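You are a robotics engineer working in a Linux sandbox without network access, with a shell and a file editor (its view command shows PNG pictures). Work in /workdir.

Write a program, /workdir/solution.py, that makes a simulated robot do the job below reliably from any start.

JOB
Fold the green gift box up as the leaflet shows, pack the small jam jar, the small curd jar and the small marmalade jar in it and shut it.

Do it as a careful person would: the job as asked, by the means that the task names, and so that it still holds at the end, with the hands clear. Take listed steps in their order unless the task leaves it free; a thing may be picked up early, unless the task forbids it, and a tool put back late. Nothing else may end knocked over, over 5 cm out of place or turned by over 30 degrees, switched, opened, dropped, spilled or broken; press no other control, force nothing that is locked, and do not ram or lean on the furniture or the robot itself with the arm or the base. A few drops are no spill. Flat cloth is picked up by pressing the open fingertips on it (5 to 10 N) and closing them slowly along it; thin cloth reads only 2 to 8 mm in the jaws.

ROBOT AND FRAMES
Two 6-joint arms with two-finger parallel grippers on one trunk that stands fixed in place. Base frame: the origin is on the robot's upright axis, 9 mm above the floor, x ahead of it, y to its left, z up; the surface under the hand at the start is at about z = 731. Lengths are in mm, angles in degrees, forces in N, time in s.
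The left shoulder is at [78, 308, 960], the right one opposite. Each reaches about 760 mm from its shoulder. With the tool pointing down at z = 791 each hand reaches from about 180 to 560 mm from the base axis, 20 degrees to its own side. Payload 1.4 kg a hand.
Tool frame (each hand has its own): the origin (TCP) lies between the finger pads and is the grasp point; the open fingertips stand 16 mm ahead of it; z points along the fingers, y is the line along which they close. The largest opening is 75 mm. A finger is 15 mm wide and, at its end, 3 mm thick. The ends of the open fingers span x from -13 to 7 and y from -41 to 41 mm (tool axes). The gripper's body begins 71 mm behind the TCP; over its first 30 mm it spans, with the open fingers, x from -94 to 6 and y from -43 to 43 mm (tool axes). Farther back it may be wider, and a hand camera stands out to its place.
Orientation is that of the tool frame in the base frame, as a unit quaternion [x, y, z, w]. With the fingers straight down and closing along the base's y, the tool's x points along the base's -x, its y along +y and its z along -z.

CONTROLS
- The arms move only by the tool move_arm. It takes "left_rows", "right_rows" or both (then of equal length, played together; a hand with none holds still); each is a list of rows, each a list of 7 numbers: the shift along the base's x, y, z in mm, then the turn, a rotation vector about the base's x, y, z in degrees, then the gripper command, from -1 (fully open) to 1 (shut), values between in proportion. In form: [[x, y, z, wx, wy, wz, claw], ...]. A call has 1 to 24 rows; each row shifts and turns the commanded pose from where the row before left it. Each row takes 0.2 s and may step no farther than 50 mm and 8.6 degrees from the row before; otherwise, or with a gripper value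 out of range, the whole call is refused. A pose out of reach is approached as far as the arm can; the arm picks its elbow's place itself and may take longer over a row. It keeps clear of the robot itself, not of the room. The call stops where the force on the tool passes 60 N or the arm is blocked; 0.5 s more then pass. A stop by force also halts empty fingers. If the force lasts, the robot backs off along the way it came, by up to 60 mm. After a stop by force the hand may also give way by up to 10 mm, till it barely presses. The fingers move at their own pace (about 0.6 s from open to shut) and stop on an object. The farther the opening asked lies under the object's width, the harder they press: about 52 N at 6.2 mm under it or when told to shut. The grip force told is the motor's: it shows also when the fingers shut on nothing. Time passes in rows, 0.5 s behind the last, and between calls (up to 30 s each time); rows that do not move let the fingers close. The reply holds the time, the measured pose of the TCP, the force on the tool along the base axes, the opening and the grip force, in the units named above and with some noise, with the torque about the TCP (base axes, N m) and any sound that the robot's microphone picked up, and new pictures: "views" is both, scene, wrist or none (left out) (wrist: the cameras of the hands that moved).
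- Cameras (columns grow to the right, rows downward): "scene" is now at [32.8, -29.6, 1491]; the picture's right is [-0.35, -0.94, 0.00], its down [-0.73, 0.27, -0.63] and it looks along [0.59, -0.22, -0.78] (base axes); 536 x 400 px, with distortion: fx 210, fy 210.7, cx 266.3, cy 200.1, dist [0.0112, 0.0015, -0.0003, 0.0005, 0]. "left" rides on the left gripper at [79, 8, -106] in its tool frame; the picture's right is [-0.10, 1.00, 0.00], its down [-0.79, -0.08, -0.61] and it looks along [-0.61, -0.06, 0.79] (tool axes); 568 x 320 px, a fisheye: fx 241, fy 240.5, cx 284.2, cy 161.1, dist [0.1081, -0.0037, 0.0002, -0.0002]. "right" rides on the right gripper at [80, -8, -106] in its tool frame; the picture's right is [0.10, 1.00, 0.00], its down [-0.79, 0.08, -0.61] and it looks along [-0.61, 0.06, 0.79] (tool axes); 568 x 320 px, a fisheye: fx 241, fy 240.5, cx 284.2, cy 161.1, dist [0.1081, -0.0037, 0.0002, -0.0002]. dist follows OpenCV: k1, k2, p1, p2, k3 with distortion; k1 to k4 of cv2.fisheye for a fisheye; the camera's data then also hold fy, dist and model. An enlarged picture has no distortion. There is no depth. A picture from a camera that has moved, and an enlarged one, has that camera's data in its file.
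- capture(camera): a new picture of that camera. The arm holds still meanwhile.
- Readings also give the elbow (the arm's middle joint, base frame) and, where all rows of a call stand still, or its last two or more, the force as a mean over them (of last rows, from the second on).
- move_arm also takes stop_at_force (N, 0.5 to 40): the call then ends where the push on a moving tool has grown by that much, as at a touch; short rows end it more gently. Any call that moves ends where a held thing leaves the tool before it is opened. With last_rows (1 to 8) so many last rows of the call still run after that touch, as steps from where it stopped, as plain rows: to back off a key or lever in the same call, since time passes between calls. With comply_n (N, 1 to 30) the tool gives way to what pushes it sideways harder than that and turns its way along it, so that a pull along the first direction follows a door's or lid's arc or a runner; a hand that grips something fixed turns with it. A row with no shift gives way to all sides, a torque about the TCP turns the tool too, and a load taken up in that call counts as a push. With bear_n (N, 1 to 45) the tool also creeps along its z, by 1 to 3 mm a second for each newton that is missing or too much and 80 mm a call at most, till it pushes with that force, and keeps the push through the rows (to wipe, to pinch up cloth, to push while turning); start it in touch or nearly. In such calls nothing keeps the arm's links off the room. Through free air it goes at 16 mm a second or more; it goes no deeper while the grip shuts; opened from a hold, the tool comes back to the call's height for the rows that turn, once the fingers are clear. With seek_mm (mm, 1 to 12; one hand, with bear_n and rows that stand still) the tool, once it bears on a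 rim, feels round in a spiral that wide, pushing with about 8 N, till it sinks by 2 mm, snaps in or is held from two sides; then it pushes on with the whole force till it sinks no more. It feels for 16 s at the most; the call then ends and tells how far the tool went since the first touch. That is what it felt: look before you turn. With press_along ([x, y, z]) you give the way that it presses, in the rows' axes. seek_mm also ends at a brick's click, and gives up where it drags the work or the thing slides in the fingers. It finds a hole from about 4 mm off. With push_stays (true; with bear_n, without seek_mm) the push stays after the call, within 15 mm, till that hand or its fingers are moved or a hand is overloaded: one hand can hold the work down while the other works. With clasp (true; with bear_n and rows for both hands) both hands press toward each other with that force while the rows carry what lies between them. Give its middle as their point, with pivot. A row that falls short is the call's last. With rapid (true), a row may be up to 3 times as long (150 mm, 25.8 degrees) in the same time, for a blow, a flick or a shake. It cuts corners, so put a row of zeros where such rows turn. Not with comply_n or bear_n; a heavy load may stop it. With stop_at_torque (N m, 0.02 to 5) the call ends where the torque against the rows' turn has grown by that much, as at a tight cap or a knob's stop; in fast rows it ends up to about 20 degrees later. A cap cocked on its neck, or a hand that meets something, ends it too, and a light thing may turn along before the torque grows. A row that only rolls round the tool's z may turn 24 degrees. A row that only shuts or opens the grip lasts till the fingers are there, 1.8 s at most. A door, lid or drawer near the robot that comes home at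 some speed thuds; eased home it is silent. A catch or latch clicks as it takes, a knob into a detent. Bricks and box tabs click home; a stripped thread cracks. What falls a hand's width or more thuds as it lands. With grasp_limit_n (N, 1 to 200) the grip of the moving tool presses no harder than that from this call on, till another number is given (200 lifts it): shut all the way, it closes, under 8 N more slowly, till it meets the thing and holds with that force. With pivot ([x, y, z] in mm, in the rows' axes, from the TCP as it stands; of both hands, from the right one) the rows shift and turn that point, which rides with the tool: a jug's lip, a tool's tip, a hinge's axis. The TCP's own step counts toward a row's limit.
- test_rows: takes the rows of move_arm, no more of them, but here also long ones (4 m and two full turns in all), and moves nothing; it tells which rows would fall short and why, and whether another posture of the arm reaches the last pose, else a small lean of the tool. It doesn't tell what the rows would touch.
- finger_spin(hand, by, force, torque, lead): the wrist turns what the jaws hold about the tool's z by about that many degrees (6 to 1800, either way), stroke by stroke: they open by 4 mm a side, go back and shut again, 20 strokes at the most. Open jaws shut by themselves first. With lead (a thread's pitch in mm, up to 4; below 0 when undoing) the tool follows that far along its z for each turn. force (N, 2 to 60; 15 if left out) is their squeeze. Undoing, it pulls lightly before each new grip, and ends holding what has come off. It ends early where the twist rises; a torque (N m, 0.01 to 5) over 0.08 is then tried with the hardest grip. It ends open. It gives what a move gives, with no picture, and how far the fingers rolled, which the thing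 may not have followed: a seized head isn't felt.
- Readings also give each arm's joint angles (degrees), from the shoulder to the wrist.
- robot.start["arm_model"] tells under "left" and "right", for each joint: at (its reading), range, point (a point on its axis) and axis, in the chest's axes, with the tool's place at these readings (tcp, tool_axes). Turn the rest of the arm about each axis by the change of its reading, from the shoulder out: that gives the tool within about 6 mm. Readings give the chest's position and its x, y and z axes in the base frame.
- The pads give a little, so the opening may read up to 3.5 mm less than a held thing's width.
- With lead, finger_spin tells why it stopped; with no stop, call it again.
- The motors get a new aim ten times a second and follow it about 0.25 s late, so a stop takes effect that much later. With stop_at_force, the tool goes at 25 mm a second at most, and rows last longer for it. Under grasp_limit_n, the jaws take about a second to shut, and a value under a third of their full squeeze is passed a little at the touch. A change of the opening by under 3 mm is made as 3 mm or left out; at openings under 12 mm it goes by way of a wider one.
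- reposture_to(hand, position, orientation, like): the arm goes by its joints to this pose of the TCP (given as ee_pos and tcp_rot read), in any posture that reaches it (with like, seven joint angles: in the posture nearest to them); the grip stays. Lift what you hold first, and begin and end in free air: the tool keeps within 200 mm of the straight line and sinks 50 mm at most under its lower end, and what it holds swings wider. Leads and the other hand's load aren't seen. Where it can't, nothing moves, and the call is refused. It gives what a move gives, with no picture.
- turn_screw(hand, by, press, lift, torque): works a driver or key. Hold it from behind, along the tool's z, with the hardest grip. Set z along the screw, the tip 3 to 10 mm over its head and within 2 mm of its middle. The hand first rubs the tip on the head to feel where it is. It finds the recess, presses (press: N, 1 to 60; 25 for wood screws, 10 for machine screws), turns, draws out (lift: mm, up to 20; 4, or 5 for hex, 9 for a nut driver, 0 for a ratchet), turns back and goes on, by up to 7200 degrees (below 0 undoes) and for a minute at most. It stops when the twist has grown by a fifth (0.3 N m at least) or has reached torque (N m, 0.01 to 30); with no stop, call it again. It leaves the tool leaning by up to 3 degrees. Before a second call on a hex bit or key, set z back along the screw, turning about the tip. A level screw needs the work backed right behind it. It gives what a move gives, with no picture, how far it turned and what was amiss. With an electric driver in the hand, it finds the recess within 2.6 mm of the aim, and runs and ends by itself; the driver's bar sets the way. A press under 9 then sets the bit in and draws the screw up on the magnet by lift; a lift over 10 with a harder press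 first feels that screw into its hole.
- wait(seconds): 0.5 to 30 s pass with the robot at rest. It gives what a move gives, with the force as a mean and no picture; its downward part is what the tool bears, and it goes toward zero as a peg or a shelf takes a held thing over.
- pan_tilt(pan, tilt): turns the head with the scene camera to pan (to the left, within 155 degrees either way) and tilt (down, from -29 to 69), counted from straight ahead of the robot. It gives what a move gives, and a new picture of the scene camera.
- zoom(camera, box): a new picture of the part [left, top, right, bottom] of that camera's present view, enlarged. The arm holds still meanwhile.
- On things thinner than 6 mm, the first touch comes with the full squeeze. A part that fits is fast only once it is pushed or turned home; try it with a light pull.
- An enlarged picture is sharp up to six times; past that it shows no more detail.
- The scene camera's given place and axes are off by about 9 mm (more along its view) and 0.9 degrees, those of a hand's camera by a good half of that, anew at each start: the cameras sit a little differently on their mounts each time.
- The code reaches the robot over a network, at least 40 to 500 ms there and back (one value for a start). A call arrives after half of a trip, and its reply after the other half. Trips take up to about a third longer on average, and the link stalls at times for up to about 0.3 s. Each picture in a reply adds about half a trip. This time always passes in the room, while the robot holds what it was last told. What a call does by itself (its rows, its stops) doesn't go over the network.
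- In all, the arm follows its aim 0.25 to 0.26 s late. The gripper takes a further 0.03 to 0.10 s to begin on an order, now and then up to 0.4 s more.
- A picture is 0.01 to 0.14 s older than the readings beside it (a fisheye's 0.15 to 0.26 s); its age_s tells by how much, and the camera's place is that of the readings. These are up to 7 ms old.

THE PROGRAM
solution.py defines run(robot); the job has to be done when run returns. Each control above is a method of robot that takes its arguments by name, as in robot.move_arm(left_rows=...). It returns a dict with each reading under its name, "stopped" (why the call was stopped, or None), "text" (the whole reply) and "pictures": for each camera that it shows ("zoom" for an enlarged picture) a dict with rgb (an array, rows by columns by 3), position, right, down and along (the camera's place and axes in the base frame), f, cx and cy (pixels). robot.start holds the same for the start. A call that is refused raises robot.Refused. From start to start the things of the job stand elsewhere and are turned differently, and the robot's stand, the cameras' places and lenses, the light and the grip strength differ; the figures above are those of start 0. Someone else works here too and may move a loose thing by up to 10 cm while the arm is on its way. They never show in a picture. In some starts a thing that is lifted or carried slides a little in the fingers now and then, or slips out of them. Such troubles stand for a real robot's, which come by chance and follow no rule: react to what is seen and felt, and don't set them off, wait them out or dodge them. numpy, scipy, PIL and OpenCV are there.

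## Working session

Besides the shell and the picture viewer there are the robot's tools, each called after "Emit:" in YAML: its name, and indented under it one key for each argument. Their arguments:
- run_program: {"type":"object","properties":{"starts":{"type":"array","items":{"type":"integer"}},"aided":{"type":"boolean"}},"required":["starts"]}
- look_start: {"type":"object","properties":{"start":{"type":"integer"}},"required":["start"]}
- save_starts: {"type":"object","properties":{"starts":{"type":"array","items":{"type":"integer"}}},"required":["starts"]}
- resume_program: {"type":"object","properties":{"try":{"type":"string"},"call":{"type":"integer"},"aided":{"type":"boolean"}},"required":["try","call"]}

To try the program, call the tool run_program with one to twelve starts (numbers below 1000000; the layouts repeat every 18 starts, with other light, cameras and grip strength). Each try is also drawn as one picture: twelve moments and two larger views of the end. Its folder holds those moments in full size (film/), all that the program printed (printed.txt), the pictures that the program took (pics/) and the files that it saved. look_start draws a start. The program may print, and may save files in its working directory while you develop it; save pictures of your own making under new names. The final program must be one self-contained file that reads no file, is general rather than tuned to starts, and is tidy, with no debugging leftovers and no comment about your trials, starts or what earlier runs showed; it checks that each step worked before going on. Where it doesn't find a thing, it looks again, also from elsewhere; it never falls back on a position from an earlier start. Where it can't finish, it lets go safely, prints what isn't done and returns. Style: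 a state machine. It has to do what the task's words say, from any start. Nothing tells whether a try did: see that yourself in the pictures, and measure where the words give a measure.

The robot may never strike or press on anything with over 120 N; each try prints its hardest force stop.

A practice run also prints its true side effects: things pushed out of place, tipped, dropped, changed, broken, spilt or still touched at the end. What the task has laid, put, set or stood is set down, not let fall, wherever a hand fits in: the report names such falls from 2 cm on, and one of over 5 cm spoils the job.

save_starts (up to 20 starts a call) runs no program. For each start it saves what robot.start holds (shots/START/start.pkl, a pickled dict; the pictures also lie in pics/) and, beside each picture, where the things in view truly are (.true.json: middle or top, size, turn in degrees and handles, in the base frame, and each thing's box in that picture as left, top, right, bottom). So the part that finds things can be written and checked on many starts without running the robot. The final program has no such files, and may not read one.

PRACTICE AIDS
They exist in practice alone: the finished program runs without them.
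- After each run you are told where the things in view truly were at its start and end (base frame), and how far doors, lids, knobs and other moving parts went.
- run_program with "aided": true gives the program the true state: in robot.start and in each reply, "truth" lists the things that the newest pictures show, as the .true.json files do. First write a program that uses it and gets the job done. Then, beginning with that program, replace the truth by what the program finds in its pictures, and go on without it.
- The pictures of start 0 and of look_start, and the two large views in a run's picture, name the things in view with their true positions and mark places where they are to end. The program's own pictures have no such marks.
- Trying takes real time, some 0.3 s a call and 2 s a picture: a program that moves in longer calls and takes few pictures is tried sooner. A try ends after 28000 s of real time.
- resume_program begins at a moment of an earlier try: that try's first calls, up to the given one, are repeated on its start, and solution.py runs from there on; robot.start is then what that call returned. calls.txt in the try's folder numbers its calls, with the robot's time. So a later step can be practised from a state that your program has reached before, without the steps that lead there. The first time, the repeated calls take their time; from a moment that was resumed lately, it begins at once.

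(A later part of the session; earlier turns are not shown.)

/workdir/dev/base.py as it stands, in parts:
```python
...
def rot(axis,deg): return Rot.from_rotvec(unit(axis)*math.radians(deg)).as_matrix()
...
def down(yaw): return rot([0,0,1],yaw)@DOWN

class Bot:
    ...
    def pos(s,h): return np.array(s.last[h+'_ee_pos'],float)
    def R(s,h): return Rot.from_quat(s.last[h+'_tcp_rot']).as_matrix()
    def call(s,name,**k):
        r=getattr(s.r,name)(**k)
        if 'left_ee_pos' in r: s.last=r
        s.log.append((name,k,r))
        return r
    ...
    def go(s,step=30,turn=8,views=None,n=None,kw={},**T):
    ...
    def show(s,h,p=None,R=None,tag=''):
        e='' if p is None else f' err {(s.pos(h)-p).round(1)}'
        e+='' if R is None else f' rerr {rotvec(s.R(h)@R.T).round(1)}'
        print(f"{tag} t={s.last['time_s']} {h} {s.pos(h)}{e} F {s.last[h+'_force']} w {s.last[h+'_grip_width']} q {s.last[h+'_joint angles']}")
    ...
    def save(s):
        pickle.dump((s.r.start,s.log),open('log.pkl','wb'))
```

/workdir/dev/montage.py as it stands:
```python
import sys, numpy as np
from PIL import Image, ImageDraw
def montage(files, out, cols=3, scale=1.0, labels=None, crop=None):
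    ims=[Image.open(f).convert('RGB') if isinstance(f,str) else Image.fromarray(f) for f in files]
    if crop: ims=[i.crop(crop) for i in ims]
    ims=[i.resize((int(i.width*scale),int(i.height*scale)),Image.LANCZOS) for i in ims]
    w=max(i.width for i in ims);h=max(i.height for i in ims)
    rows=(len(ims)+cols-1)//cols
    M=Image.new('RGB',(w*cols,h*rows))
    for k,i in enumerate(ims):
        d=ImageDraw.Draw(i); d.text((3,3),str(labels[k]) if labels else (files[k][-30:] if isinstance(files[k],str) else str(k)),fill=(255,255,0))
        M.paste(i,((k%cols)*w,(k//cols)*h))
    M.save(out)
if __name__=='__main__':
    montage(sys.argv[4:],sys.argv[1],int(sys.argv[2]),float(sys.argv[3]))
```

Emit:
run_program:
  starts: [7]

```text
start 7: the program ran to its end; ended at 17 s after 19 calls; force stops 0; side effects: none; picture: runs/004_start7/film.png
truly, at the start (base frame, mm): green gift box middle [508.0, 75.0, 745.0], turned 138.0 degrees; small jam jar middle [387.0, 382.0, 764.0], turned -139.0 degrees; green gift box inside top [505.0, 72.0, 747.0], turned 138.0 degrees; small curd jar middle [610.0, 376.0, 764.0], turned -162.0 degrees; small marmalade jar middle [662.0, -124.0, 764.0], turned -164.0 degrees; green gift box tuck flap middle [347.0, -106.0, 745.0], turned to -0.0 degrees (shut 90.0, open 0.0); green gift box left lid wing middle [477.0, -117.0, 745.0], turned to 0.0 degrees (shut 90.0, open 0.0); green gift box lid middle [398.0, -48.0, 745.0], turned to -0.0 degrees (shut 90.0, open 0.0); green gift box right inner wall middle [363.0, 204.0, 745.0], turned to -0.0 degrees (shut 90.0, open 0.0)
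truly, at the end (base frame, mm): green gift box middle [508.0, 75.0, 745.0], turned 138.0 degrees; small jam jar middle [387.0, 382.0, 764.0], turned -139.0 degrees; green gift box inside top [505.0, 72.0, 747.0], turned 138.0 degrees; small curd jar middle [610.0, 376.0, 764.0], turned -162.0 degrees; small marmalade jar middle [662.0, -124.0, 764.0], turned -164.0 degrees; green gift box tuck flap middle [347.0, -106.0, 745.0], turned to -0.0 degrees (shut 90.0, open 0.0); green gift box lid middle [398.0, -48.0, 745.0], turned to -0.0 degrees (shut 90.0, open 0.0); green gift box right lid wing middle [320.0, 22.0, 745.0], turned to 0.0 degrees (shut 90.0, open 0.0); green gift box back wall middle [452.0, 13.0, 745.0], turned to -0.0 degrees (shut 90.0, open 0.0); green gift box left lid wing middle [477.0, -117.0, 745.0], turned to 0.0 degrees (shut 90.0, open 0.0); green gift box right back ear middle [369.0, 89.0, 745.0], turned to 0.0 degrees (shut 90.0, open 0.0); green gift box left back ear middle [537.0, -61.0, 745.0], turned to 0.0 degrees (shut 90.0, open 0.0); green gift box right outer wall middle [414.0, 158.0, 745.0], turned to -0.0 degrees (shut 90.0, open 0.0); green gift box right wall top middle [388.0, 182.0, 745.0], turned to -0.0 degrees (shut 90.0, open 0.0); green gift box right inner wall middle [363.0, 204.0, 745.0], turned to -0.0 degrees (shut 90.0, open 0.0); green gift box left outer wall middle [601.0, -8.0, 745.0], turned to -0.0 degrees (shut 90.0, open 0.0)
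truly, parts that move: green gift box tuck flap turns from 90 (shut) to 0 (open) degrees: -0 at the start, -0 to -0 on the way, -0 at the end; green gift box left lid wing turns from 90 (shut) to 0 (open) degrees: 0 at the start, 0 to 0 on the way, 0 at the end; green gift box lid turns from 90 (shut) to 0 (open) degrees: -0 at the start, -0 to -0 on the way, -0 at the end; green gift box right inner wall turns from 90 (shut) to 0 (open) degrees: -0 at the start, -0 to -0 on the way, -0 at the end; green gift box right wall top turns from 90 (shut) to 0 (open) degrees: -0 at the start, -0 to -0 on the way, -0 at the end; green gift box right front ear turns from 90 (shut) to 0 (open) degrees: -0 at the start, -0 to -0 on the way, -0 at the end; green gift box right outer wall turns from 90 (shut) to 0 (open) degrees: -0 at the start, -0 to -0 on the way, -0 at the end; green gift box right back ear turns from 90 (shut) to 0 (open) degrees: 0 at the start, 0 to 0 on the way, 0 at the end
 t=8.4 right [328.6 -60.2 948.5] err [-1.4 -0.2 -1.5] rerr [0.2 0.3 0.3] F [-5.1, -1.3, 1.7] w 75.1 q [14.0, 15.5, 0.0, 142.7, -49.9, 17.8, 43.0]
 t=10.9 right [329.2 -60.4 949.4] err [-0.8 -0.4 -0.6] rerr [-0.   0.6  0.2] F [-0.2, -0.3, -1.0] w 0.0 q [14.0, 15.2, 0.0, 142.5, -49.1, 17.9, 42.9]
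 t=14.9 right [332.  -63.4 951.5] err [ 2.  -3.4  1.5] rerr [-2.4 -6.4  1.4] F [-3.4, 0.1, 2.7] w 74.7 q [12.8, 23.8, 0.0, 145.2, -51.8, 17.2, 117.3]
 t=17.2 right [332.8 -66.2 951. ] err [ 2.8 -6.2  1. ] rerr [-2.6 -3.1  1.6] F [0.1, 0.0, -0.7] w 0.0 q [12.2, 23.3, 0.0, 144.8, -48.1, 16.3, 117.8]
```

View /workdir/view/a.png

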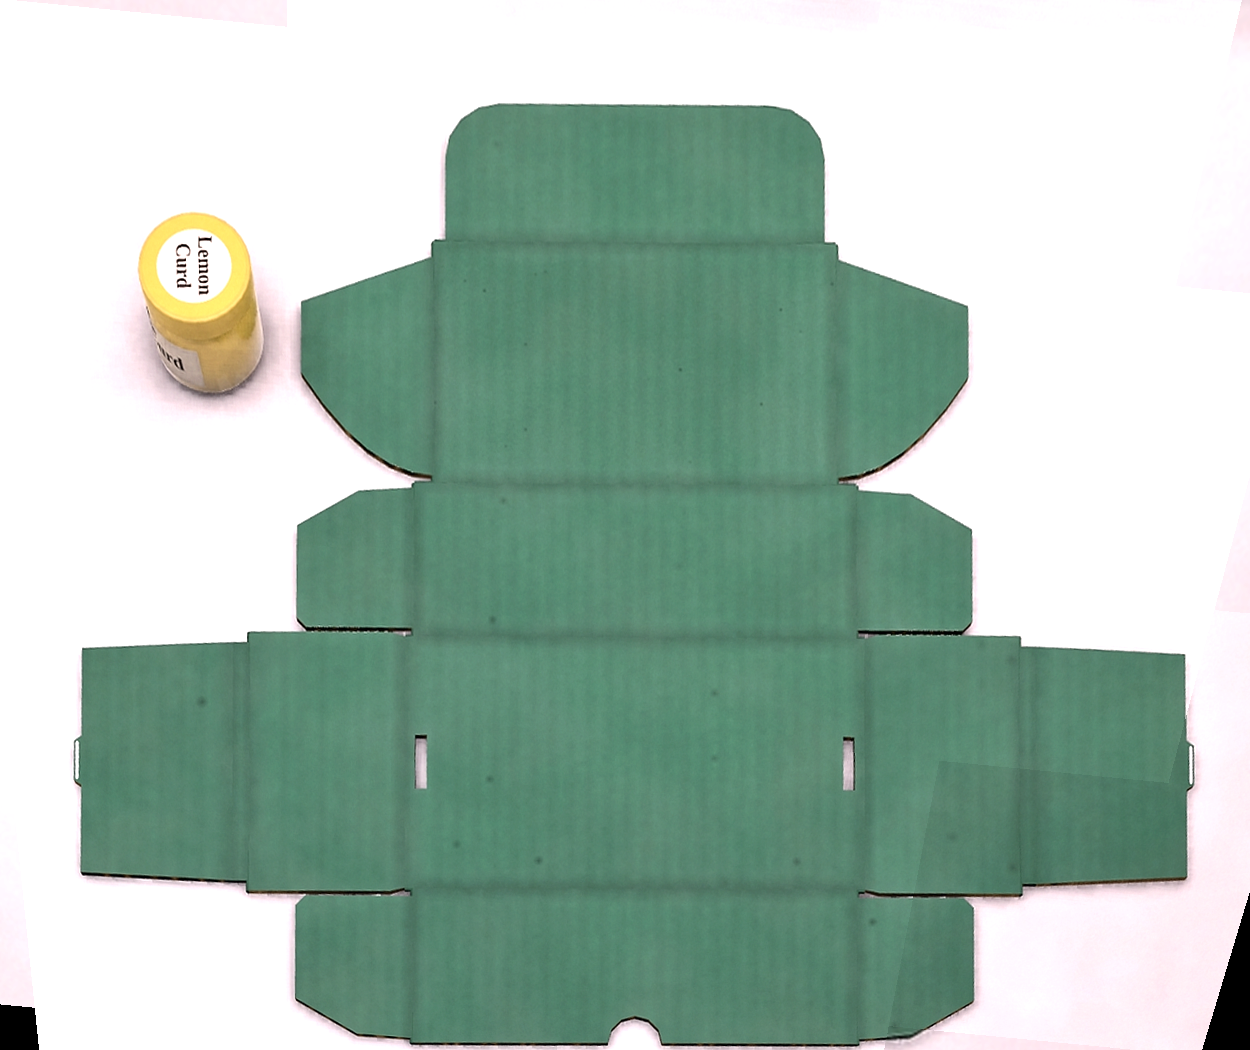

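```bash
cd /workdir; cat > dev/gr.py <<'EOF'
import pickle,numpy as np,cv2,sys
sys.path.insert(0,'dev')
from montage import montage
from scipy.spatial.transform import Rotation as Rot
st,log=pickle.load(open('runs/004_start7/log.pkl','rb'))
ims=[];last=None;k=0
for n,kw,r in log:
    if n=='move_arm': last=r
    if n=='zoom':
        c=r['pictures']['zoom'];p=np.array(last['right_ee_pos']);R=Rot.from_quat(last['right_tcp_rot']).as_matrix()
        big=k%2==0; side=k<4
        S=1.7 if big else 4
        a=np.arange(-130,130,1/S)*(1 if big else 1)
        if not big: a=np.arange(-70,40,1/S) if side else np.arange(-55,55,1/S)
        z=np.arange(-230,30,1/S) if big else np.arange(-85,25,1/S)
        A,Z=np.meshgrid(a,z)
        P=p+A[...,None]*R[:,0 if side else 1]+Z[...,None]*R[:,2]
        d=P-c['position'];w=d@c['along'];mx=(c['f']*(d@c['right'])/w+c['cx']).astype('f4');my=(c['f']*(d@c['down'])/w+c['cy']).astype('f4')
        im=cv2.remap(c['rgb'],mx,my,cv2.INTER_CUBIC); im=(255*(im/255.)**0.55).astype(np.uint8)
        g=50 if big else 10
        for t in range(-250,250,g):
            x=int((t-a[0])*S);y=int((t-z[0])*S);col=(255,0,0) if t==0 else (255,255,0)
            o=im.copy();cv2.line(o,(x,0),(x,999),col,1);cv2.line(o,(0,y),(999,y),col,1);im=cv2.addWeighted(im,.7,o,.3,0)
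        ims.append(im);k+=1
montage(ims,'view/a.png',4,1)
EOF
python3 dev/gr.py
```

```text
(no output)
```

View /workdir/view/a.png

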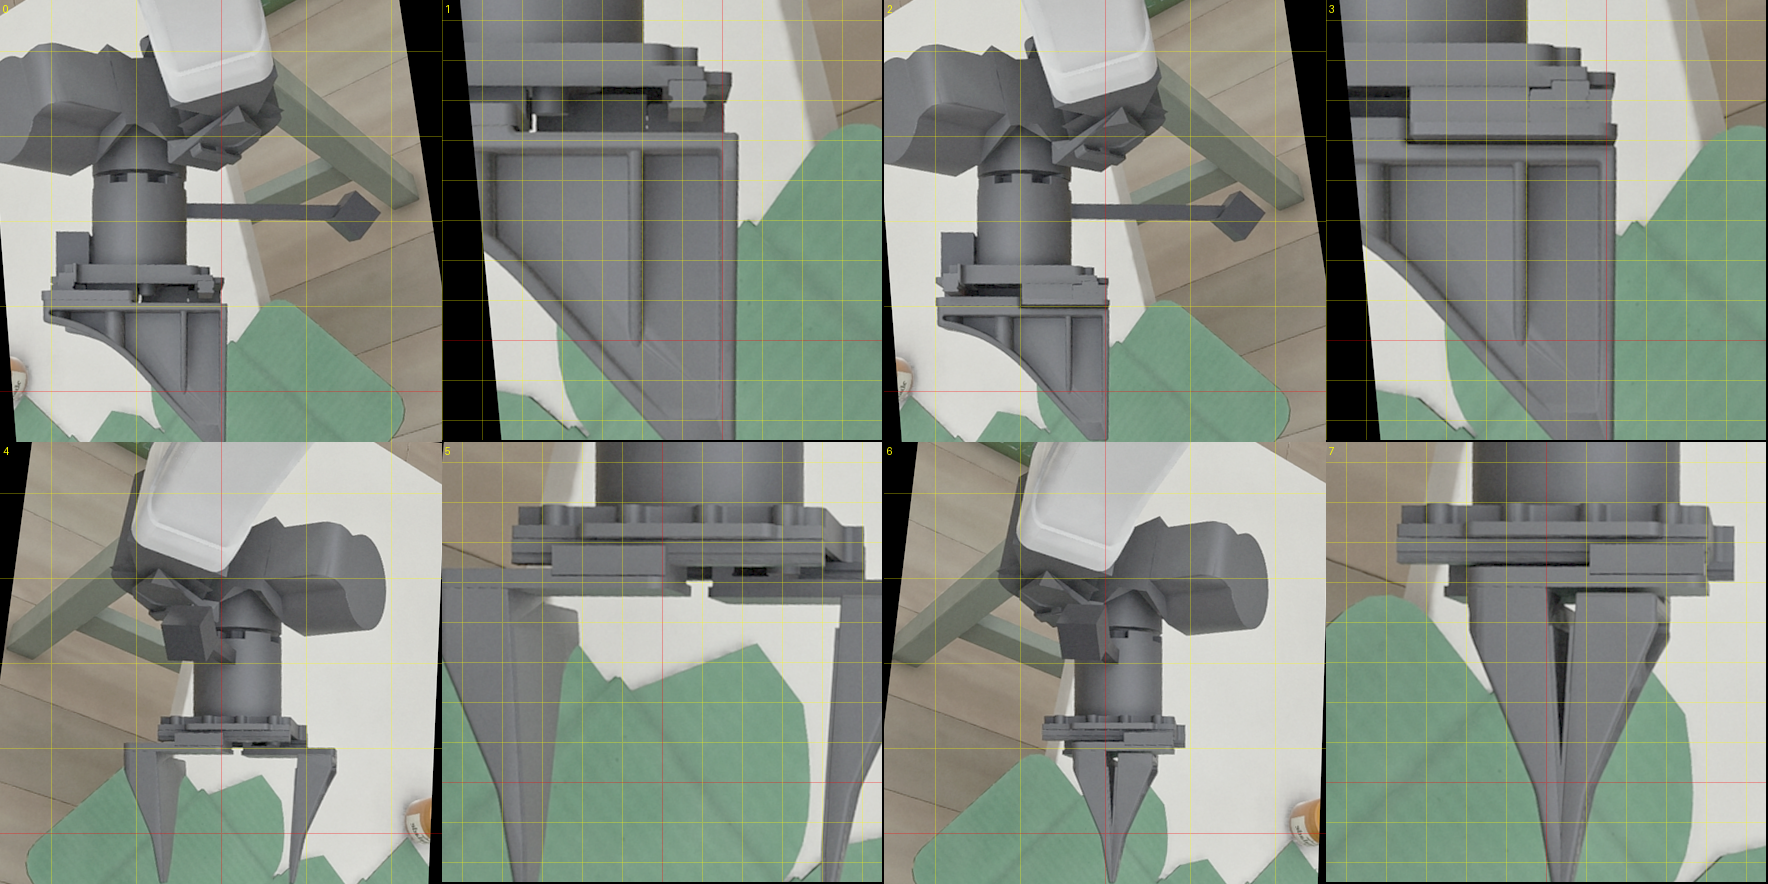

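```bash
cd /workdir; sed -i 's/z=np.arange(-230,30,1\/S) if big else np.arange(-85,25,1\/S)/z=np.arange(-230,50,1\/S) if big else np.arange(-65,45,1\/S)/; s/S=1.7 if big else 4/S=1.7 if big else 5/; s/montage(ims,.view\/a.png.,4,1)/montage([ims[3],ims[7],ims[5]],"view\/a.png",3,1)/' dev/gr.py; python3 dev/gr.py; python3 dev/montage.py view/b.png 1 2 $(ls runs/004_start7/pics/*right.png | tail -1)
```

```text
(no output)
```

View /workdir/view/a.png

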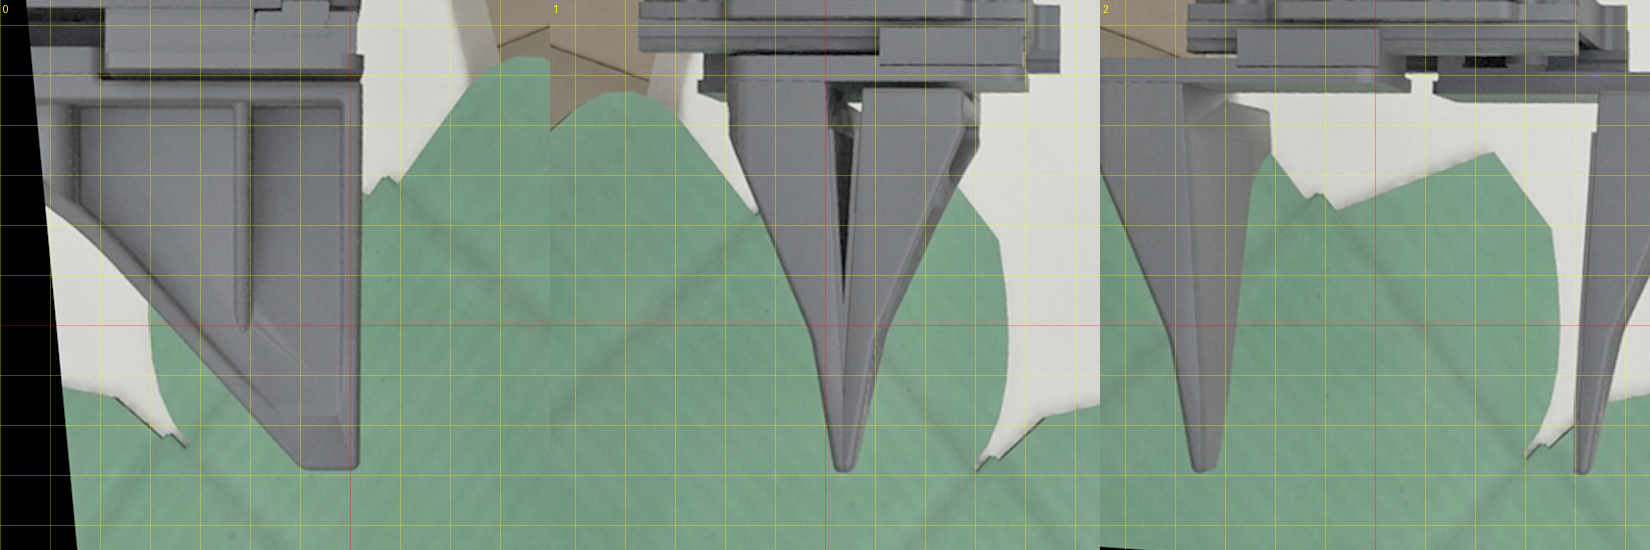

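View /workdir/view/b.png

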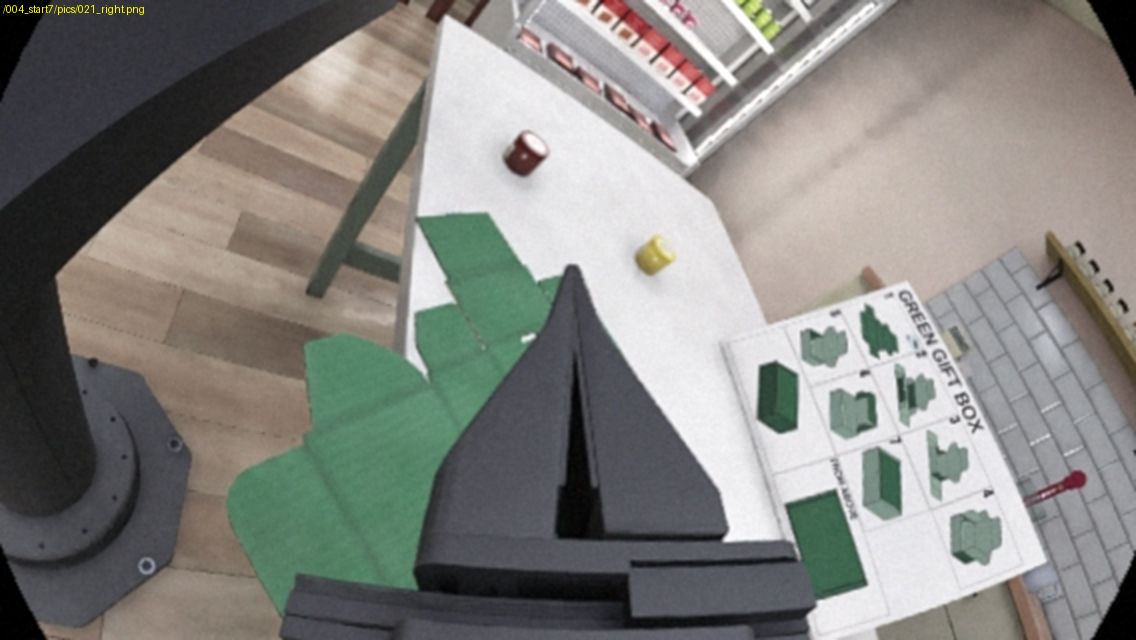

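```bash
cd /workdir; cat > dev/e3.py <<'EOF'
def truth(r):
    return {t['name'].replace('green gift box','').strip():t for t in r.get('truth',[])}
def run(robot):
    b=Bot(robot)
    T=truth(robot.start)['']
    c=np.array(T['centre'],float); c[2]=T['foot_top_z'][0]; B=rot([0,0,1],T['yaw'])
    W=lambda u,v,z: c+B@np.array([u,v,z],float)
    def tcp(tip,R): return tip-16*R[:,2]
    RL=rot(B[:,1],-25)@down(T['yaw']+0)   # left: slanted side towards +u
    print(RL.round(2))
    b.go(left=(tcp(W(-40,10,120),RL),RL,1),right=(W(120,-120,150),None,1))
    for i in range(2): b.go(left=(tcp(W(-40,10,15),RL),RL,1),step=15); b.show('left',tcp(W(-40,10,15),RL),RL)
    for i in range(12):
        b.call('move_arm',left_rows=[[0,0,-2,0,0,0,1],[0,0,0,0,0,0,1],[0,0,0,0,0,0,1]])
        print(i,(B.T@(b.pos('left')+16*b.R('left')[:,2]-c)).round(1),b.last['left_force'],b.last['stopped'])
    for i in range(2):
        b.call('move_arm',left_rows=[[0,0,0,0,0,0,1]]*3)
        print('z',(B.T@(b.pos('left')+16*b.R('left')[:,2]-c)).round(1),b.last['left_force'],b.last['stopped'])
    b.call('move_arm',left_rows=[[0,0,-3,0,0,0,1]]*2)
    print('6',(B.T@(b.pos('left')+16*b.R('left')[:,2]-c)).round(1),b.last['left_force'],b.last['stopped'])
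    b.call('move_arm',right_rows=[[0,0,-3,0,0,0,1]]*2)
    print('o',(B.T@(b.pos('left')+16*b.R('left')[:,2]-c)).round(1),b.last['left_force'],b.last['stopped'])
    b.call('wait',seconds=3)
    print('w',(B.T@(b.pos('left')+16*b.R('left')[:,2]-c)).round(1),b.last['left_force'],b.last['stopped'])
    b.call('move_arm',left_rows=[[0,0,0,0,0,0,1]]*3,bear_n=8,push_stays=True,press_along=[0,0,-1],views='both')
    print('b',(B.T@(b.pos('left')+16*b.R('left')[:,2]-c)).round(1),b.last['left_force'],b.last['stopped'])
    print([l for l in b.last['text'].split('\n') if not any(l.startswith(x) for x in ('left_','right_','chest','head'))])
    b.save()
EOF
cat dev/base.py dev/e3.py > solution.py
```

```text
(no output)
```

Emit:
run_program:
  starts: [1]
  aided: true

```text
start 1: the program ran to its end; ended at 34 s after 21 calls; force stops 0; side effects: preserves box is still touched; picture: runs/005_start1/film.png
truly, at the start (base frame, mm): green gift box middle [438.0, -99.0, 743.0], turned -97.0 degrees; small jam jar middle [556.0, 197.0, 762.0], turned -104.0 degrees; green gift box inside top [442.0, -100.0, 745.0], turned -97.0 degrees; small curd jar middle [630.0, 51.0, 762.0], turned 174.0 degrees; small marmalade jar middle [368.0, -463.0, 762.0], turned -37.0 degrees; green gift box right front ear middle [344.0, -201.0, 743.0], turned to -0.0 degrees (shut 90.0, open 0.0); green gift box right wall top middle [419.0, -258.0, 743.0], turned to -0.0 degrees (shut 90.0, open 0.0); green gift box right inner wall middle [415.0, -292.0, 743.0], turned to -0.0 degrees (shut 90.0, open 0.0); green gift box right outer wall middle [423.0, -223.0, 743.0], turned to -0.0 degrees (shut 90.0, open 0.0); green gift box right back ear middle [506.0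, -221.0, 743.0], turned to 0.0 degrees (shut 90.0, open 0.0); green gift box front wall middle [356.0, -89.0, 743.0], turned to 0.0 degrees (shut 90.0, open 0.0); green gift box back wall middle [521.0, -109.0, 743.0], turned to -0.0 degrees (shut 90.0, open 0.0); green gift box right lid wing middle [589.0, -223.0, 743.0], turned to 0.0 degrees (shut 90.0, open 0.0); green gift box lid middle [602.0, -119.0, 743.0], turned to -0.0 degrees (shut 90.0, open 0.0); green gift box left front ear middle [371.0, 22.0, 743.0], turned to -0.0 degrees (shut 90.0, open 0.0); green gift box left outer wall middle [453.0, 25.0, 743.0], turned to -0.0 degrees (shut 90.0, open 0.0)
truly, at the end (base frame, mm): green gift box middle [438.0, -99.0, 743.0], turned -97.0 degrees; small jam jar middle [556.0, 197.0, 762.0], turned -104.0 degrees; green gift box inside top [442.0, -100.0, 745.0], turned -97.0 degrees; small marmalade jar middle [368.0, -463.0, 762.0], turned -37.0 degrees; green gift box left outer wall middle [454.0, 25.0, 743.0], turned to 0.0 degrees (shut 90.0, open 0.0); green gift box left back ear middle [533.0, 2.0, 743.0], turned to 0.0 degrees (shut 90.0, open 0.0); green gift box left wall top middle [458.0, 59.0, 743.0], turned to -0.0 degrees (shut 90.0, open 0.0); green gift box left front ear middle [371.0, 22.0, 743.0], turned to 0.0 degrees (shut 90.0, open 0.0); green gift box back wall middle [521.0, -109.0, 743.0], turned to 0.0 degrees (shut 90.0, open 0.0); green gift box front wall middle [356.0, -89.0, 743.0], turned to 0.0 degrees (shut 90.0, open 0.0); green gift box left inner wall middle [462.0, 93.0, 743.0], turned to -0.0 degrees (shut 90.0, open 0.0); green gift box right front ear middle [344.0, -201.0, 744.0], turned to -0.0 degrees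 (shut 90.0, open 0.0); green gift box left lid wing middle [614.0, -15.0, 743.0], turned to 0.0 degrees (shut 90.0, open 0.0); green gift box lid middle [602.0, -119.0, 743.0], turned to -0.0 degrees (shut 90.0, open 0.0); green gift box right outer wall middle [423.0, -223.0, 743.0], turned to -0.0 degrees (shut 90.0, open 0.0); green gift box right wall top middle [419.0, -258.0, 743.0], turned to -0.0 degrees (shut 90.0, open 0.0)
truly, parts that move: green gift box right front ear turns from 90 (shut) to 0 (open) degrees: -0 at the start, -0 to -0 on the way, -0 at the end; green gift box right wall top turns from 90 (shut) to 0 (open) degrees: -0 at the start, -0 to -0 on the way, -0 at the end; green gift box right inner wall turns from 90 (shut) to 0 (open) degrees: -0 at the start, -0 to -0 on the way, -0 at the end; green gift box right outer wall turns from 90 (shut) to 0 (open) degrees: -0 at the start, -0 to -0 on the way, -0 at the end; green gift box right back ear turns from 90 (shut) to 0 (open) degrees: 0 at the start, 0 to 0 on the way, 0 at the end; green gift box front wall turns from 90 (shut) to 0 (open) degrees: 0 at the start, 0 to 0 on the way, 0 at the end; green gift box back wall turns from 90 (shut) to 0 (open) degrees: -0 at the start, -0 to -0 on the way, 0 at the end; green gift box right lid wing turns from 90 (shut) to 0 (open) degrees: 0 at the start, 0 to 0 on the way, 0 at the end
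[[ 0.11  0.99 -0.05]
 [ 0.9  -0.12 -0.42]
 [-0.42  0.   -0.91]]
 t=6.6 left [453.6 -53.5 771.5] err [-0.   0.3 -0. ] rerr [ 0.3  0.2 -0. ] F [-9.2, 6.1, 0.5] w 0.0 q [39.1, 62.3, 0.0, 57.6, 46.6, 69.1, -55.3]
 t=7.5 left [452.3 -54.4 768.7] err [-1.3 -0.6 -2.8] rerr [ 0.1  0.2 -0. ] F [3.7, -1.3, -2.2] w 0.0 q [39.3, 62.1, 0.0, 58.7, 45.4, 69.0, -55.2]
0 [-39.9   8.8  11.1] [0.6, -1.1, 0.0] None
1 [-40.1   9.   10.9] [2.1, -0.9, 0.7] None
2 [-40.    8.8  10.7] [2.5, -0.8, 2.1] None
3 [-40.    8.6  10.6] [-0.7, 0.8, 3.1] None
4 [-40.1   8.7  10.5] [-0.6, 0.3, 3.2] None
5 [-40.    8.6  10.4] [-0.5, 1.5, 2.8] None
6 [-40.1   8.7  10.3] [-0.6, 0.0, 3.7] None
7 [-39.9   8.5  10.1] [-0.5, 2.1, 4.3] None
8 [-40.    8.9  10. ] [-0.4, 0.3, 5.7] None
9 [-39.7   8.8   9.8] [-0.8, 1.7, 5.2] None
10 [-39.9   8.8   9.7] [-0.7, 0.3, 6.1] None
11 [-39.9   8.8   9.6] [-0.3, 1.8, 5.1] None
z [-39.9   8.8   9.6] [-0.6, 1.5, 7.0] None
z [-39.9   8.8   9.6] [-0.2, 0.6, 6.3] None
6 [-39.8   8.6   9. ] [-0.7, 2.1, 8.6] None
o [-39.8   8.6   9.1] [-1.0, 1.0, 8.5] None
w [-39.8   8.6   9.1] [-0.7, 2.1, 8.1] None
b [-39.6   8.5   9. ] [-1.9, 1.5, 9.8] None
['time_s: 34.0', "left joints allow a turn about the tool's z of: [60.0, -180.0]"]
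```

```bash
cd /workdir; python3 dev/montage.py view/a.png 2 1.4 $(ls runs/005_start1/pics/*.png | tail -2); cat runs/005_start1/calls.txt | tail -5; python3 -c "
import pickle
st,log=pickle.load(open('runs/005_start1/log.pkl','rb'))
print(log[-1][2].keys())
print([t['name'] for t in log[-2][2].get('truth',[])])
"
```

```text
17 26.6 s move_arm
18 27.8 s move_arm
19 28.9 s move_arm
20 32.6 s wait
21 34.0 s move_arm
dict_keys(['stopped', 'text', 'time_s', 'left_ee_pos', 'left_tcp_rot', 'left_force', 'left_mean force', 'left_still pressing with', 'left_moment', 'left_grip_width', 'left_gripper_force', 'left_joint angles', 'left_elbow', 'right_ee_pos', 'right_tcp_rot', 'right_force', 'right_mean force', 'right_moment', 'right_grip_width', 'right_gripper_force', 'right_joint angles', 'right_elbow', "left joints allow a turn about the tool's z of", 'chest position', 'chest axes', 'head pan, tilt', 'truth', 'pictures'])
['green gift box', 'small jam jar', 'green gift box inside', 'small curd jar', 'small marmalade jar', 'green gift box left outer wall', 'green gift box left back ear', 'green gift box left wall top', 'green gift box left front ear', 'green gift box back wall', 'green gift box front wall', 'green gift box left inner wall', 'green gift box right front ear', 'green gift box left lid wing', 'green gift box lid', 'green gift box right outer wall']
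```

View /workdir/view/a.png

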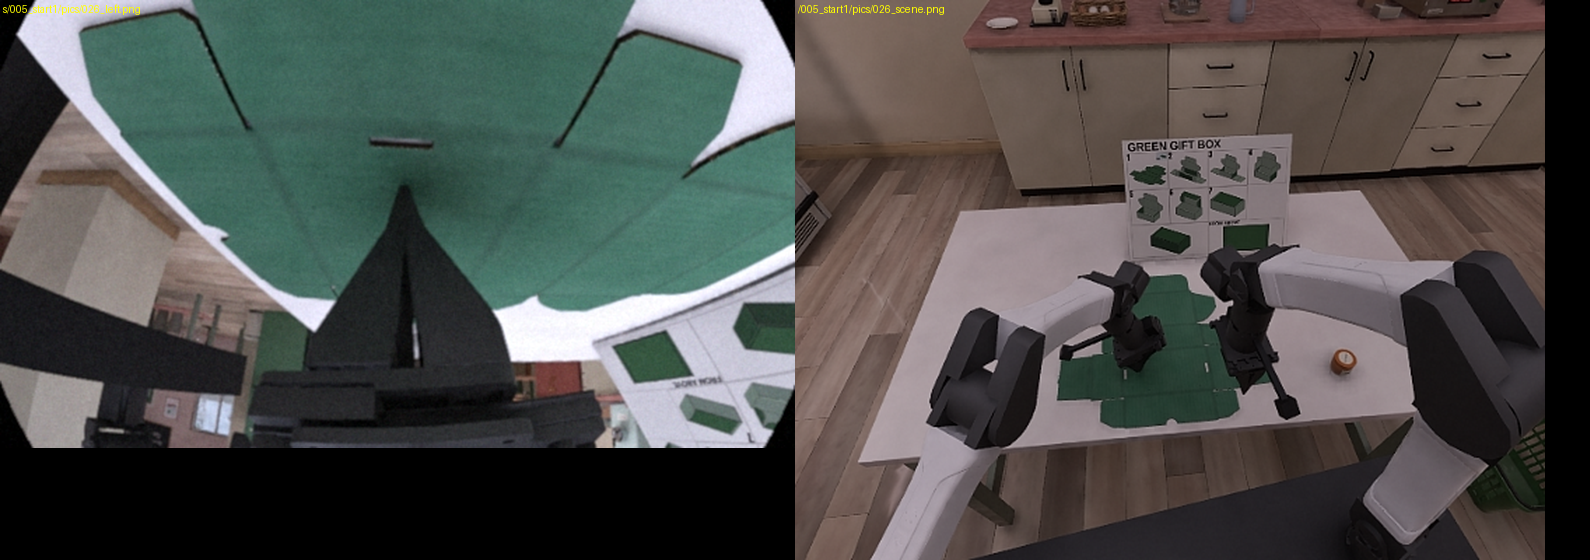

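```bash
cd /workdir; cat > dev/e4.py <<'EOF'
def truth(r):
    return {t['name'].replace('green gift box','').strip():t for t in r.get('truth',[])}
def run(robot):
    b=Bot(robot)
    c=np.array([438,-99,742.]); B=rot([0,0,1],-97)
    W=lambda u,v,z: c+B@np.array([u,v,z],float)
    def tcp(tip,R): return tip-16*R[:,2]
    def rep(tag):
        T=truth(b.last)
        print(tag,(B.T@(b.pos('right')+16*b.R('right')[:,2]-c)).round(1),(B.T@b.last['right_force']).round(1),b.last['stopped'],T['']['centre'],{k:t['now'] for k,t in T.items() if abs(t.get('now',0))>0.9})
    def mv(du,dv,dz,n=2,views='both'):
        d=B@np.array([du,dv,dz])/n
        b.call('move_arm',right_rows=[[*d,0,0,0,1]]*n+[[0,0,0,0,0,0,1]],views=views); rep(f'{du,dv,dz}')
    R=rot(B[:,0],35)@down(83)
    b.go(right=(tcp(W(50,-140,80),R),R,1)); rep('a')
    b.go(right=(tcp(W(50,-140,20),R),R,1),step=10); rep('a')
    mv(0,0,-25,5)
    mv(0,15,0);mv(0,15,0);mv(0,10,0)
    mv(0,0,10);mv(0,0,10);mv(0,3,10);mv(0,6,10);mv(0,10,10)
    b.save()
EOF
cat dev/base.py dev/e4.py > solution.py
```

```text
(no output)
```

Emit:
resume_program:
  try: "runs/005_start1"
  call: 21
  aided: true

```text
start 1: the program ran to its end; ended at 54 s after 11 calls; force stops 0; side effects: preserves box is still touched; picture: runs/006_start1/film.png
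truly, at the start (base frame, mm): green gift box middle [438.0, -99.0, 743.0], turned -97.0 degrees; small jam jar middle [556.0, 197.0, 762.0], turned -104.0 degrees; green gift box inside top [442.0, -100.0, 745.0], turned -97.0 degrees; small curd jar middle [630.0, 51.0, 762.0], turned 174.0 degrees; small marmalade jar middle [368.0, -463.0, 762.0], turned -37.0 degrees; green gift box right front ear middle [344.0, -201.0, 743.0], turned to -0.0 degrees (shut 90.0, open 0.0); green gift box right wall top middle [419.0, -258.0, 743.0], turned to -0.0 degrees (shut 90.0, open 0.0); green gift box right inner wall middle [415.0, -292.0, 743.0], turned to -0.0 degrees (shut 90.0, open 0.0); green gift box right outer wall middle [423.0, -223.0, 743.0], turned to -0.0 degrees (shut 90.0, open 0.0); green gift box right back ear middle [506.0, -221.0, 743.0], turned to 0.0 degrees (shut 90.0, open 0.0); green gift box front wall middle [356.0, -89.0, 743.0], turned to 0.0 degrees (shut 90.0, open 0.0); green gift box back wall middle [521.0, -109.0, 743.0], turned to -0.0 degrees (shut 90.0, open 0.0); green gift box right lid wing middle [589.0, -223.0, 743.0], turned to 0.0 degrees (shut 90.0, open 0.0); green gift box lid middle [602.0, -119.0, 743.0], turned to -0.0 degrees (shut 90.0, open 0.0); green gift box left front ear middle [371.0, 22.0, 743.0], turned to -0.0 degrees (shut 90.0, open 0.0); green gift box left outer wall middle [453.0, 25.0, 743.0], turned to -0.0 degrees (shut 90.0, open 0.0)
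truly, at the end (base frame, mm): green gift box middle [439.0, -100.0, 743.0], turned -97.0 degrees; small jam jar middle [556.0, 197.0, 762.0], turned -104.0 degrees; green gift box inside top [443.0, -100.0, 745.0], turned -97.0 degrees; small curd jar middle [630.0, 51.0, 762.0], turned 174.0 degrees; small marmalade jar middle [368.0, -463.0, 762.0], turned -37.0 degrees; green gift box left outer wall middle [454.0, 25.0, 743.0], turned to 0.0 degrees (shut 90.0, open 0.0); green gift box front wall middle [356.0, -90.0, 743.0], turned to 0.0 degrees (shut 90.0, open 0.0); green gift box right front ear middle [344.0, -201.0, 744.0], turned to -0.0 degrees (shut 90.0, open 0.0); green gift box left back ear middle [533.0, 2.0, 743.0], turned to 0.0 degrees (shut 90.0, open 0.0); green gift box left wall top middle [458.0, 59.0, 743.0], turned to -0.0 degrees (shut 90.0, open 0.0); green gift box left front ear middle [371.0, 22.0, 743.0], turned to 0.0 degrees (shut 90.0, open 0.0); green gift box back wall middle [521.0, -110.0, 743.0], turned to 0.0 degrees (shut 90.0, open 0.0); green gift box left inner wall middle [462.0, 93.0, 744.0], turned to -0.0 degrees (shut 90.0, open 0.0); green gift box right outer wall middle [423.0, -224.0, 743.0], turned to -0.0 degrees (shut 90.0, open 0.0); green gift box right wall top middle [419.0, -258.0, 743.0], turned to -0.0 degrees (shut 90.0, open 0.0); green gift box left lid wing middle [614.0, -15.0, 743.0], turned to 0.0 degrees (shut 90.0, open 0.0)
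truly, parts that move: green gift box right front ear turns from 90 (shut) to 0 (open) degrees: -0 at the start, -0 to -0 on the way, -0 at the end; green gift box right wall top turns from 90 (shut) to 0 (open) degrees: -0 at the start, -0 to -0 on the way, -0 at the end; green gift box right inner wall turns from 90 (shut) to 0 (open) degrees: -0 at the start, -0 to -0 on the way, -0 at the end; green gift box right outer wall turns from 90 (shut) to 0 (open) degrees: -0 at the start, -0 to -0 on the way, -0 at the end; green gift box right back ear turns from 90 (shut) to 0 (open) degrees: 0 at the start, 0 to 0 on the way, 0 at the end; green gift box front wall turns from 90 (shut) to 0 (open) degrees: 0 at the start, 0 to 0 on the way, 0 at the end; green gift box back wall turns from 90 (shut) to 0 (open) degrees: -0 at the start, -0 to -0 on the way, 0 at the end; green gift box right lid wing turns from 90 (shut) to 0 (open) degrees: 0 at the start, 0 to 0 on the way, 0 at the end
a [  50.4 -140.4   77.8] [ 1.9 -0.2  1.4] None [438.0, -99.0, 743.0] {}
a [  49.4 -140.1   21.4] [ 1.8 -0.7  0.8] None [438.0, -99.0, 743.0] {}
(0, 0, -25) [  49.1 -139.6   -3.8] [-2.1 -1.   2.4] None [438.0, -99.0, 743.0] {}
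(0, 15, 0) [  51.5 -130.2   -4.5] [-1.5 -4.9  3.3] None [438.0, -99.0, 743.0] {}
(0, 15, 0) [  52.4 -129.4   -5. ] [ -1.7 -17.   12.1] None [438.0, -99.0, 743.0] {}
(0, 10, 0) [  52.4 -129.2   -5.1] [ -2.2 -20.9  18.1] None [439.0, -99.0, 743.0] {}
(0, 0, 10) [  52.  -129.5   -4.5] [ -2.4 -14.3   9.7] None [439.0, -99.0, 743.0] {}
(0, 0, 10) [  52.  -129.4   -3.8] [-2.8 -8.1  0.4] None [439.0, -99.0, 743.0] {}
(0, 3, 10) [  51.9 -103.3   19.9] [-0.5 -0.6 -1. ] None [439.0, -100.0, 743.0] {}
(0, 6, 10) [ 49.6 -93.7  31.4] [ 0.3 -1.6 -0.6] None [439.0, -100.0, 743.0] {}
(0, 10, 10) [ 50.4 -83.2  43. ] [-0.1  1.  -3.7] None [439.0, -100.0, 743.0] {}
```

```bash
cd /workdir; python3 dev/montage.py view/a.png 3 0.9 $(ls runs/006_start1/pics/*right.png | tail -9 | head -7)  $(ls runs/006_start1/pics/*scene.png | tail -5 | head -1)
```

```text
(no output)
```

View /workdir/view/a.png

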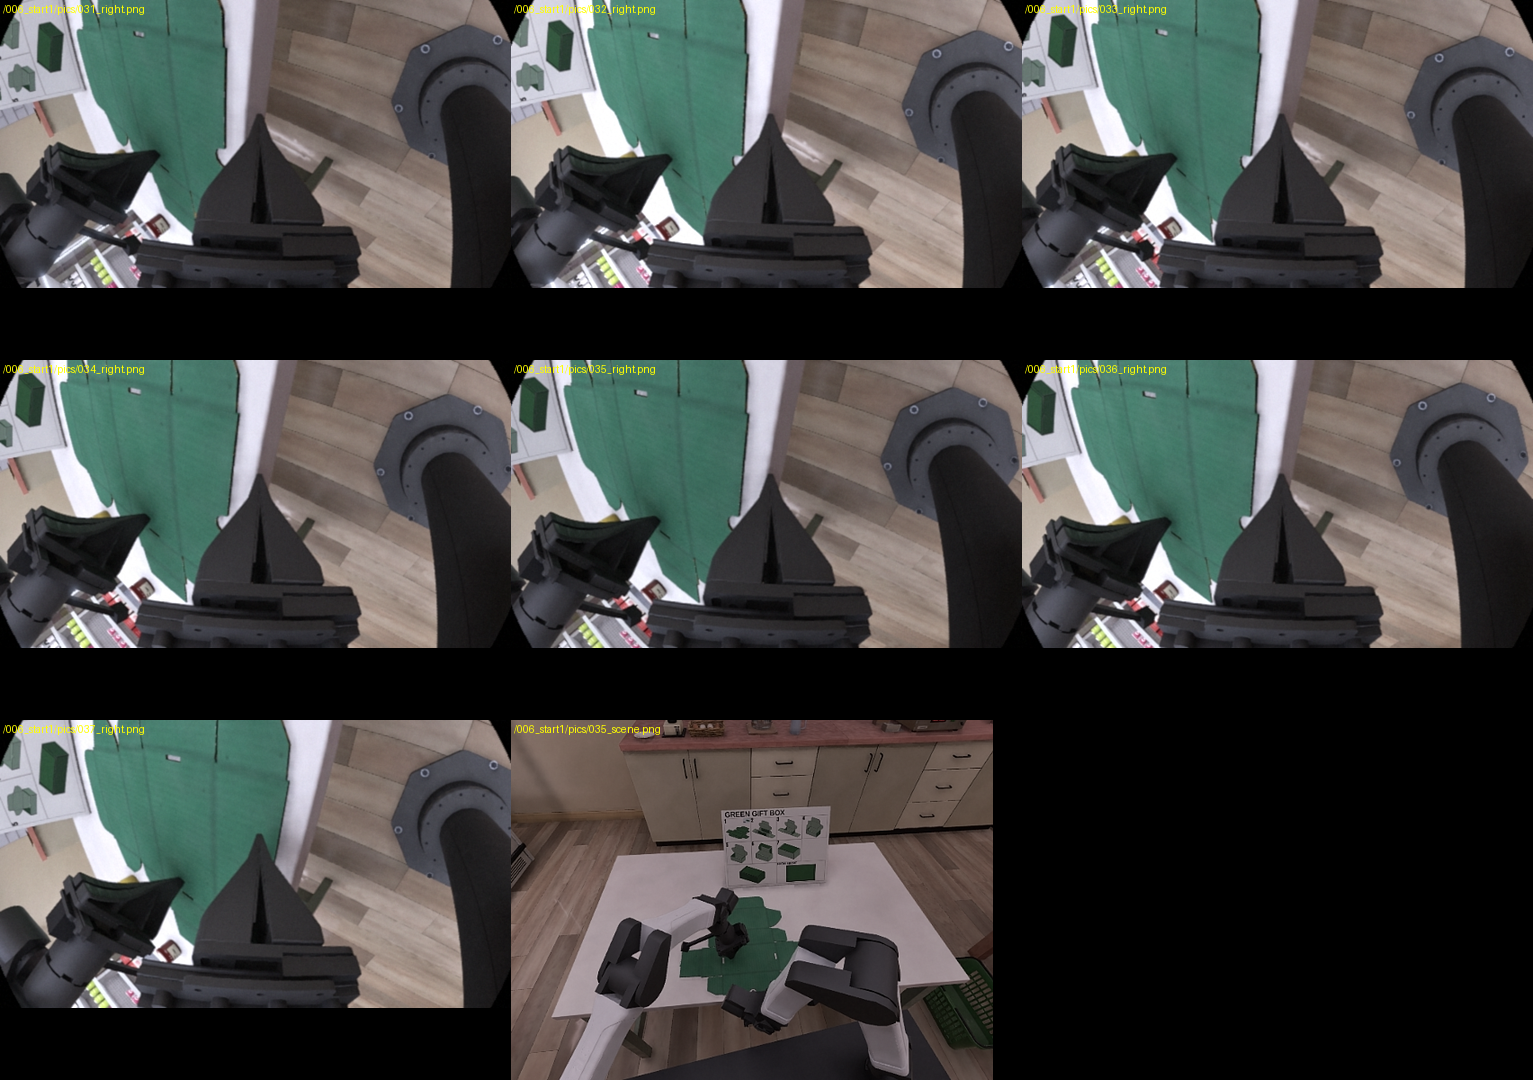

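```bash
cd /workdir; cat > dev/outl.py <<'EOF'
import numpy as np,cv2
from scipy.optimize import least_squares
o=np.load('dev/ortho.npy').astype(float)
g=(o[...,1]-(o[...,0]+o[...,2])/2)
m=((g>9)&(o[...,1]>o[...,0]+12)).astype(np.uint8)
m=cv2.morphologyEx(m,cv2.MORPH_OPEN,np.ones((3,3)))
cs,_=cv2.findContours(m,cv2.RETR_EXTERNAL,cv2.CHAIN_APPROX_NONE);c=max(cs,key=len)[:,0].astype(float)
c=np.c_[(c[:,0]-635)/2.46,(763-c[:,1])/2.46]
from scipy.spatial import cKDTree
def H(p,c):
    w=1+p[6]*c[:,0]*1e-4+p[7]*c[:,1]*1e-4
    return np.c_[(1+p[0])*c[:,0]+p[1]*c[:,1]+p[2],p[3]*c[:,0]+(1+p[4])*c[:,1]+p[5]]/w[:,None]
def sel(u0,u1,v0,v1): return (abs(c[:,0])>u0)&(abs(c[:,0])<u1)&(c[:,1]>v0)&(c[:,1]<v1)
def f(p):
    q=H(p,c);r=[]
    r+=list(q[sel(20,80,-120,-105),1]+114.4);r+=list(q[sel(0,45,260,280),1]-270.3)
    r+=list(abs(q[sel(220,230,14,40)|sel(220,230,-40,-14),0])-224.6)
    r+=list(abs(q[sel(141,153,48,56)|sel(141,153,-56,-48),1])-51.5)
    d,_=cKDTree(q).query(q*[-1,1]);r+=list(np.minimum(d,1.5)*.5)
    return np.array(r)
s=least_squares(f,np.zeros(8));print(s.x)
q=H(s.x,c)
a=cv2.approxPolyDP((q*10).astype(np.int32)[:,None],5,True)[:,0]/10
print([tuple(map(float,x)) for x in a if x[0]>-5])
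print([tuple(map(float,x)) for x in a if x[0]<5])
EOF
python3 dev/outl.py
```

```text
[ 2.31770603e-03 -3.80121438e-04  1.24642893e-01  5.04842745e-03
  6.55546693e-03 -6.05681834e-01 -1.25258337e-01 -2.45010936e-01]
[(-1.4, -103.4), (5.4, -104.6), (9.9, -109.1), (11.5, -114.4), (90.8, -114.5), (90.8, -112.8), (92.9, -112.0), (111.6, -110.7), (121.0, -106.2), (137.3, -96.4), (137.4, -59.2), (133.8, -55.5), (91.8, -55.7), (90.5, -54.5), (91.4, -52.5), (95.4, -51.6), (99.1, -52.8), (157.5, -52.6), (157.5, -49.7), (158.3, -48.9), (224.6, -45.3), (224.7, -10.5), (226.4, -8.9), (225.6, 2.9), (226.1, 8.7), (224.8, 9.5), (224.4, 11.1), (224.9, 14.0), (224.1, 26.7), (224.2, 44.8), (162.3, 47.8), (158.2, 47.3), (157.0, 48.6), (156.6, 51.9), (99.7, 52.4), (94.8, 50.7), (90.7, 51.5), (91.1, 54.8), (133.3, 54.6), (137.4, 58.7), (137.1, 95.8), (112.9, 110.0), (100.7, 111.2), (91.7, 111.5), (89.6, 114.0), (84.3, 114.0), (82.7, 115.2), (83.5, 117.7), (90.8, 118.5), (102.3, 123.1), (108.1, 126.9), (118.8, 136.8), (127.8, 147.2), (136.0, 159.3), (136.1, 187.4), (133.7, 189.0), (85.3, 205.6), (82.8, 207.2), (82.4, 213.0), (81.2, 213.8), (77.9, 213.8), (77.1, 214.6), (77.1, 249.4), (75.5, 257.3), (71.0, 263.9), (64.4, 268.4), (54.6, 270.4)]
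[(-224.4, 44.8), (-224.6, 9.6), (-226.2, 8.4), (-225.4, 3.9), (-225.7, -7.4), (-226.5, -8.2), (-224.5, -10.7), (-224.7, -44.9), (-223.8, -45.7), (-159.0, -48.7), (-157.4, -49.9), (-157.4, -52.7), (-99.4, -52.9), (-95.3, -51.6), (-91.7, -52.4), (-90.8, -54.9), (-91.7, -55.7), (-133.9, -55.5), (-137.5, -59.2), (-137.4, -96.6), (-113.0, -110.7), (-91.9, -112.3), (-90.7, -114.3), (-11.6, -114.4), (-9.9, -109.1), (-5.9, -105.1), (-1.4, -103.4), (-55.7, 270.3), (-63.9, 268.6), (-70.4, 264.4), (-75.7, 256.9), (-77.3, 248.6), (-77.2, 214.7), (-78.1, 213.9), (-81.7, 213.8), (-83.0, 212.6), (-82.9, 207.2), (-84.2, 206.0), (-101.7, 200.5), (-136.0, 187.8), (-135.9, 159.0), (-127.3, 146.3), (-119.1, 136.9), (-109.7, 127.9), (-104.4, 125.1), (-101.5, 122.6), (-92.9, 119.0), (-83.1, 117.4), (-82.7, 114.9), (-83.5, 114.1), (-89.7, 114.1), (-92.1, 111.2), (-112.9, 110.2), (-137.3, 96.1), (-137.5, 58.8), (-133.9, 54.7), (-91.9, 54.9), (-90.7, 54.1), (-90.7, 52.1), (-91.9, 50.9), (-94.0, 50.4), (-100.1, 52.4), (-156.6, 52.1), (-157.4, 51.7), (-157.4, 48.4), (-158.2, 47.6), (-174.9, 47.5)]
```

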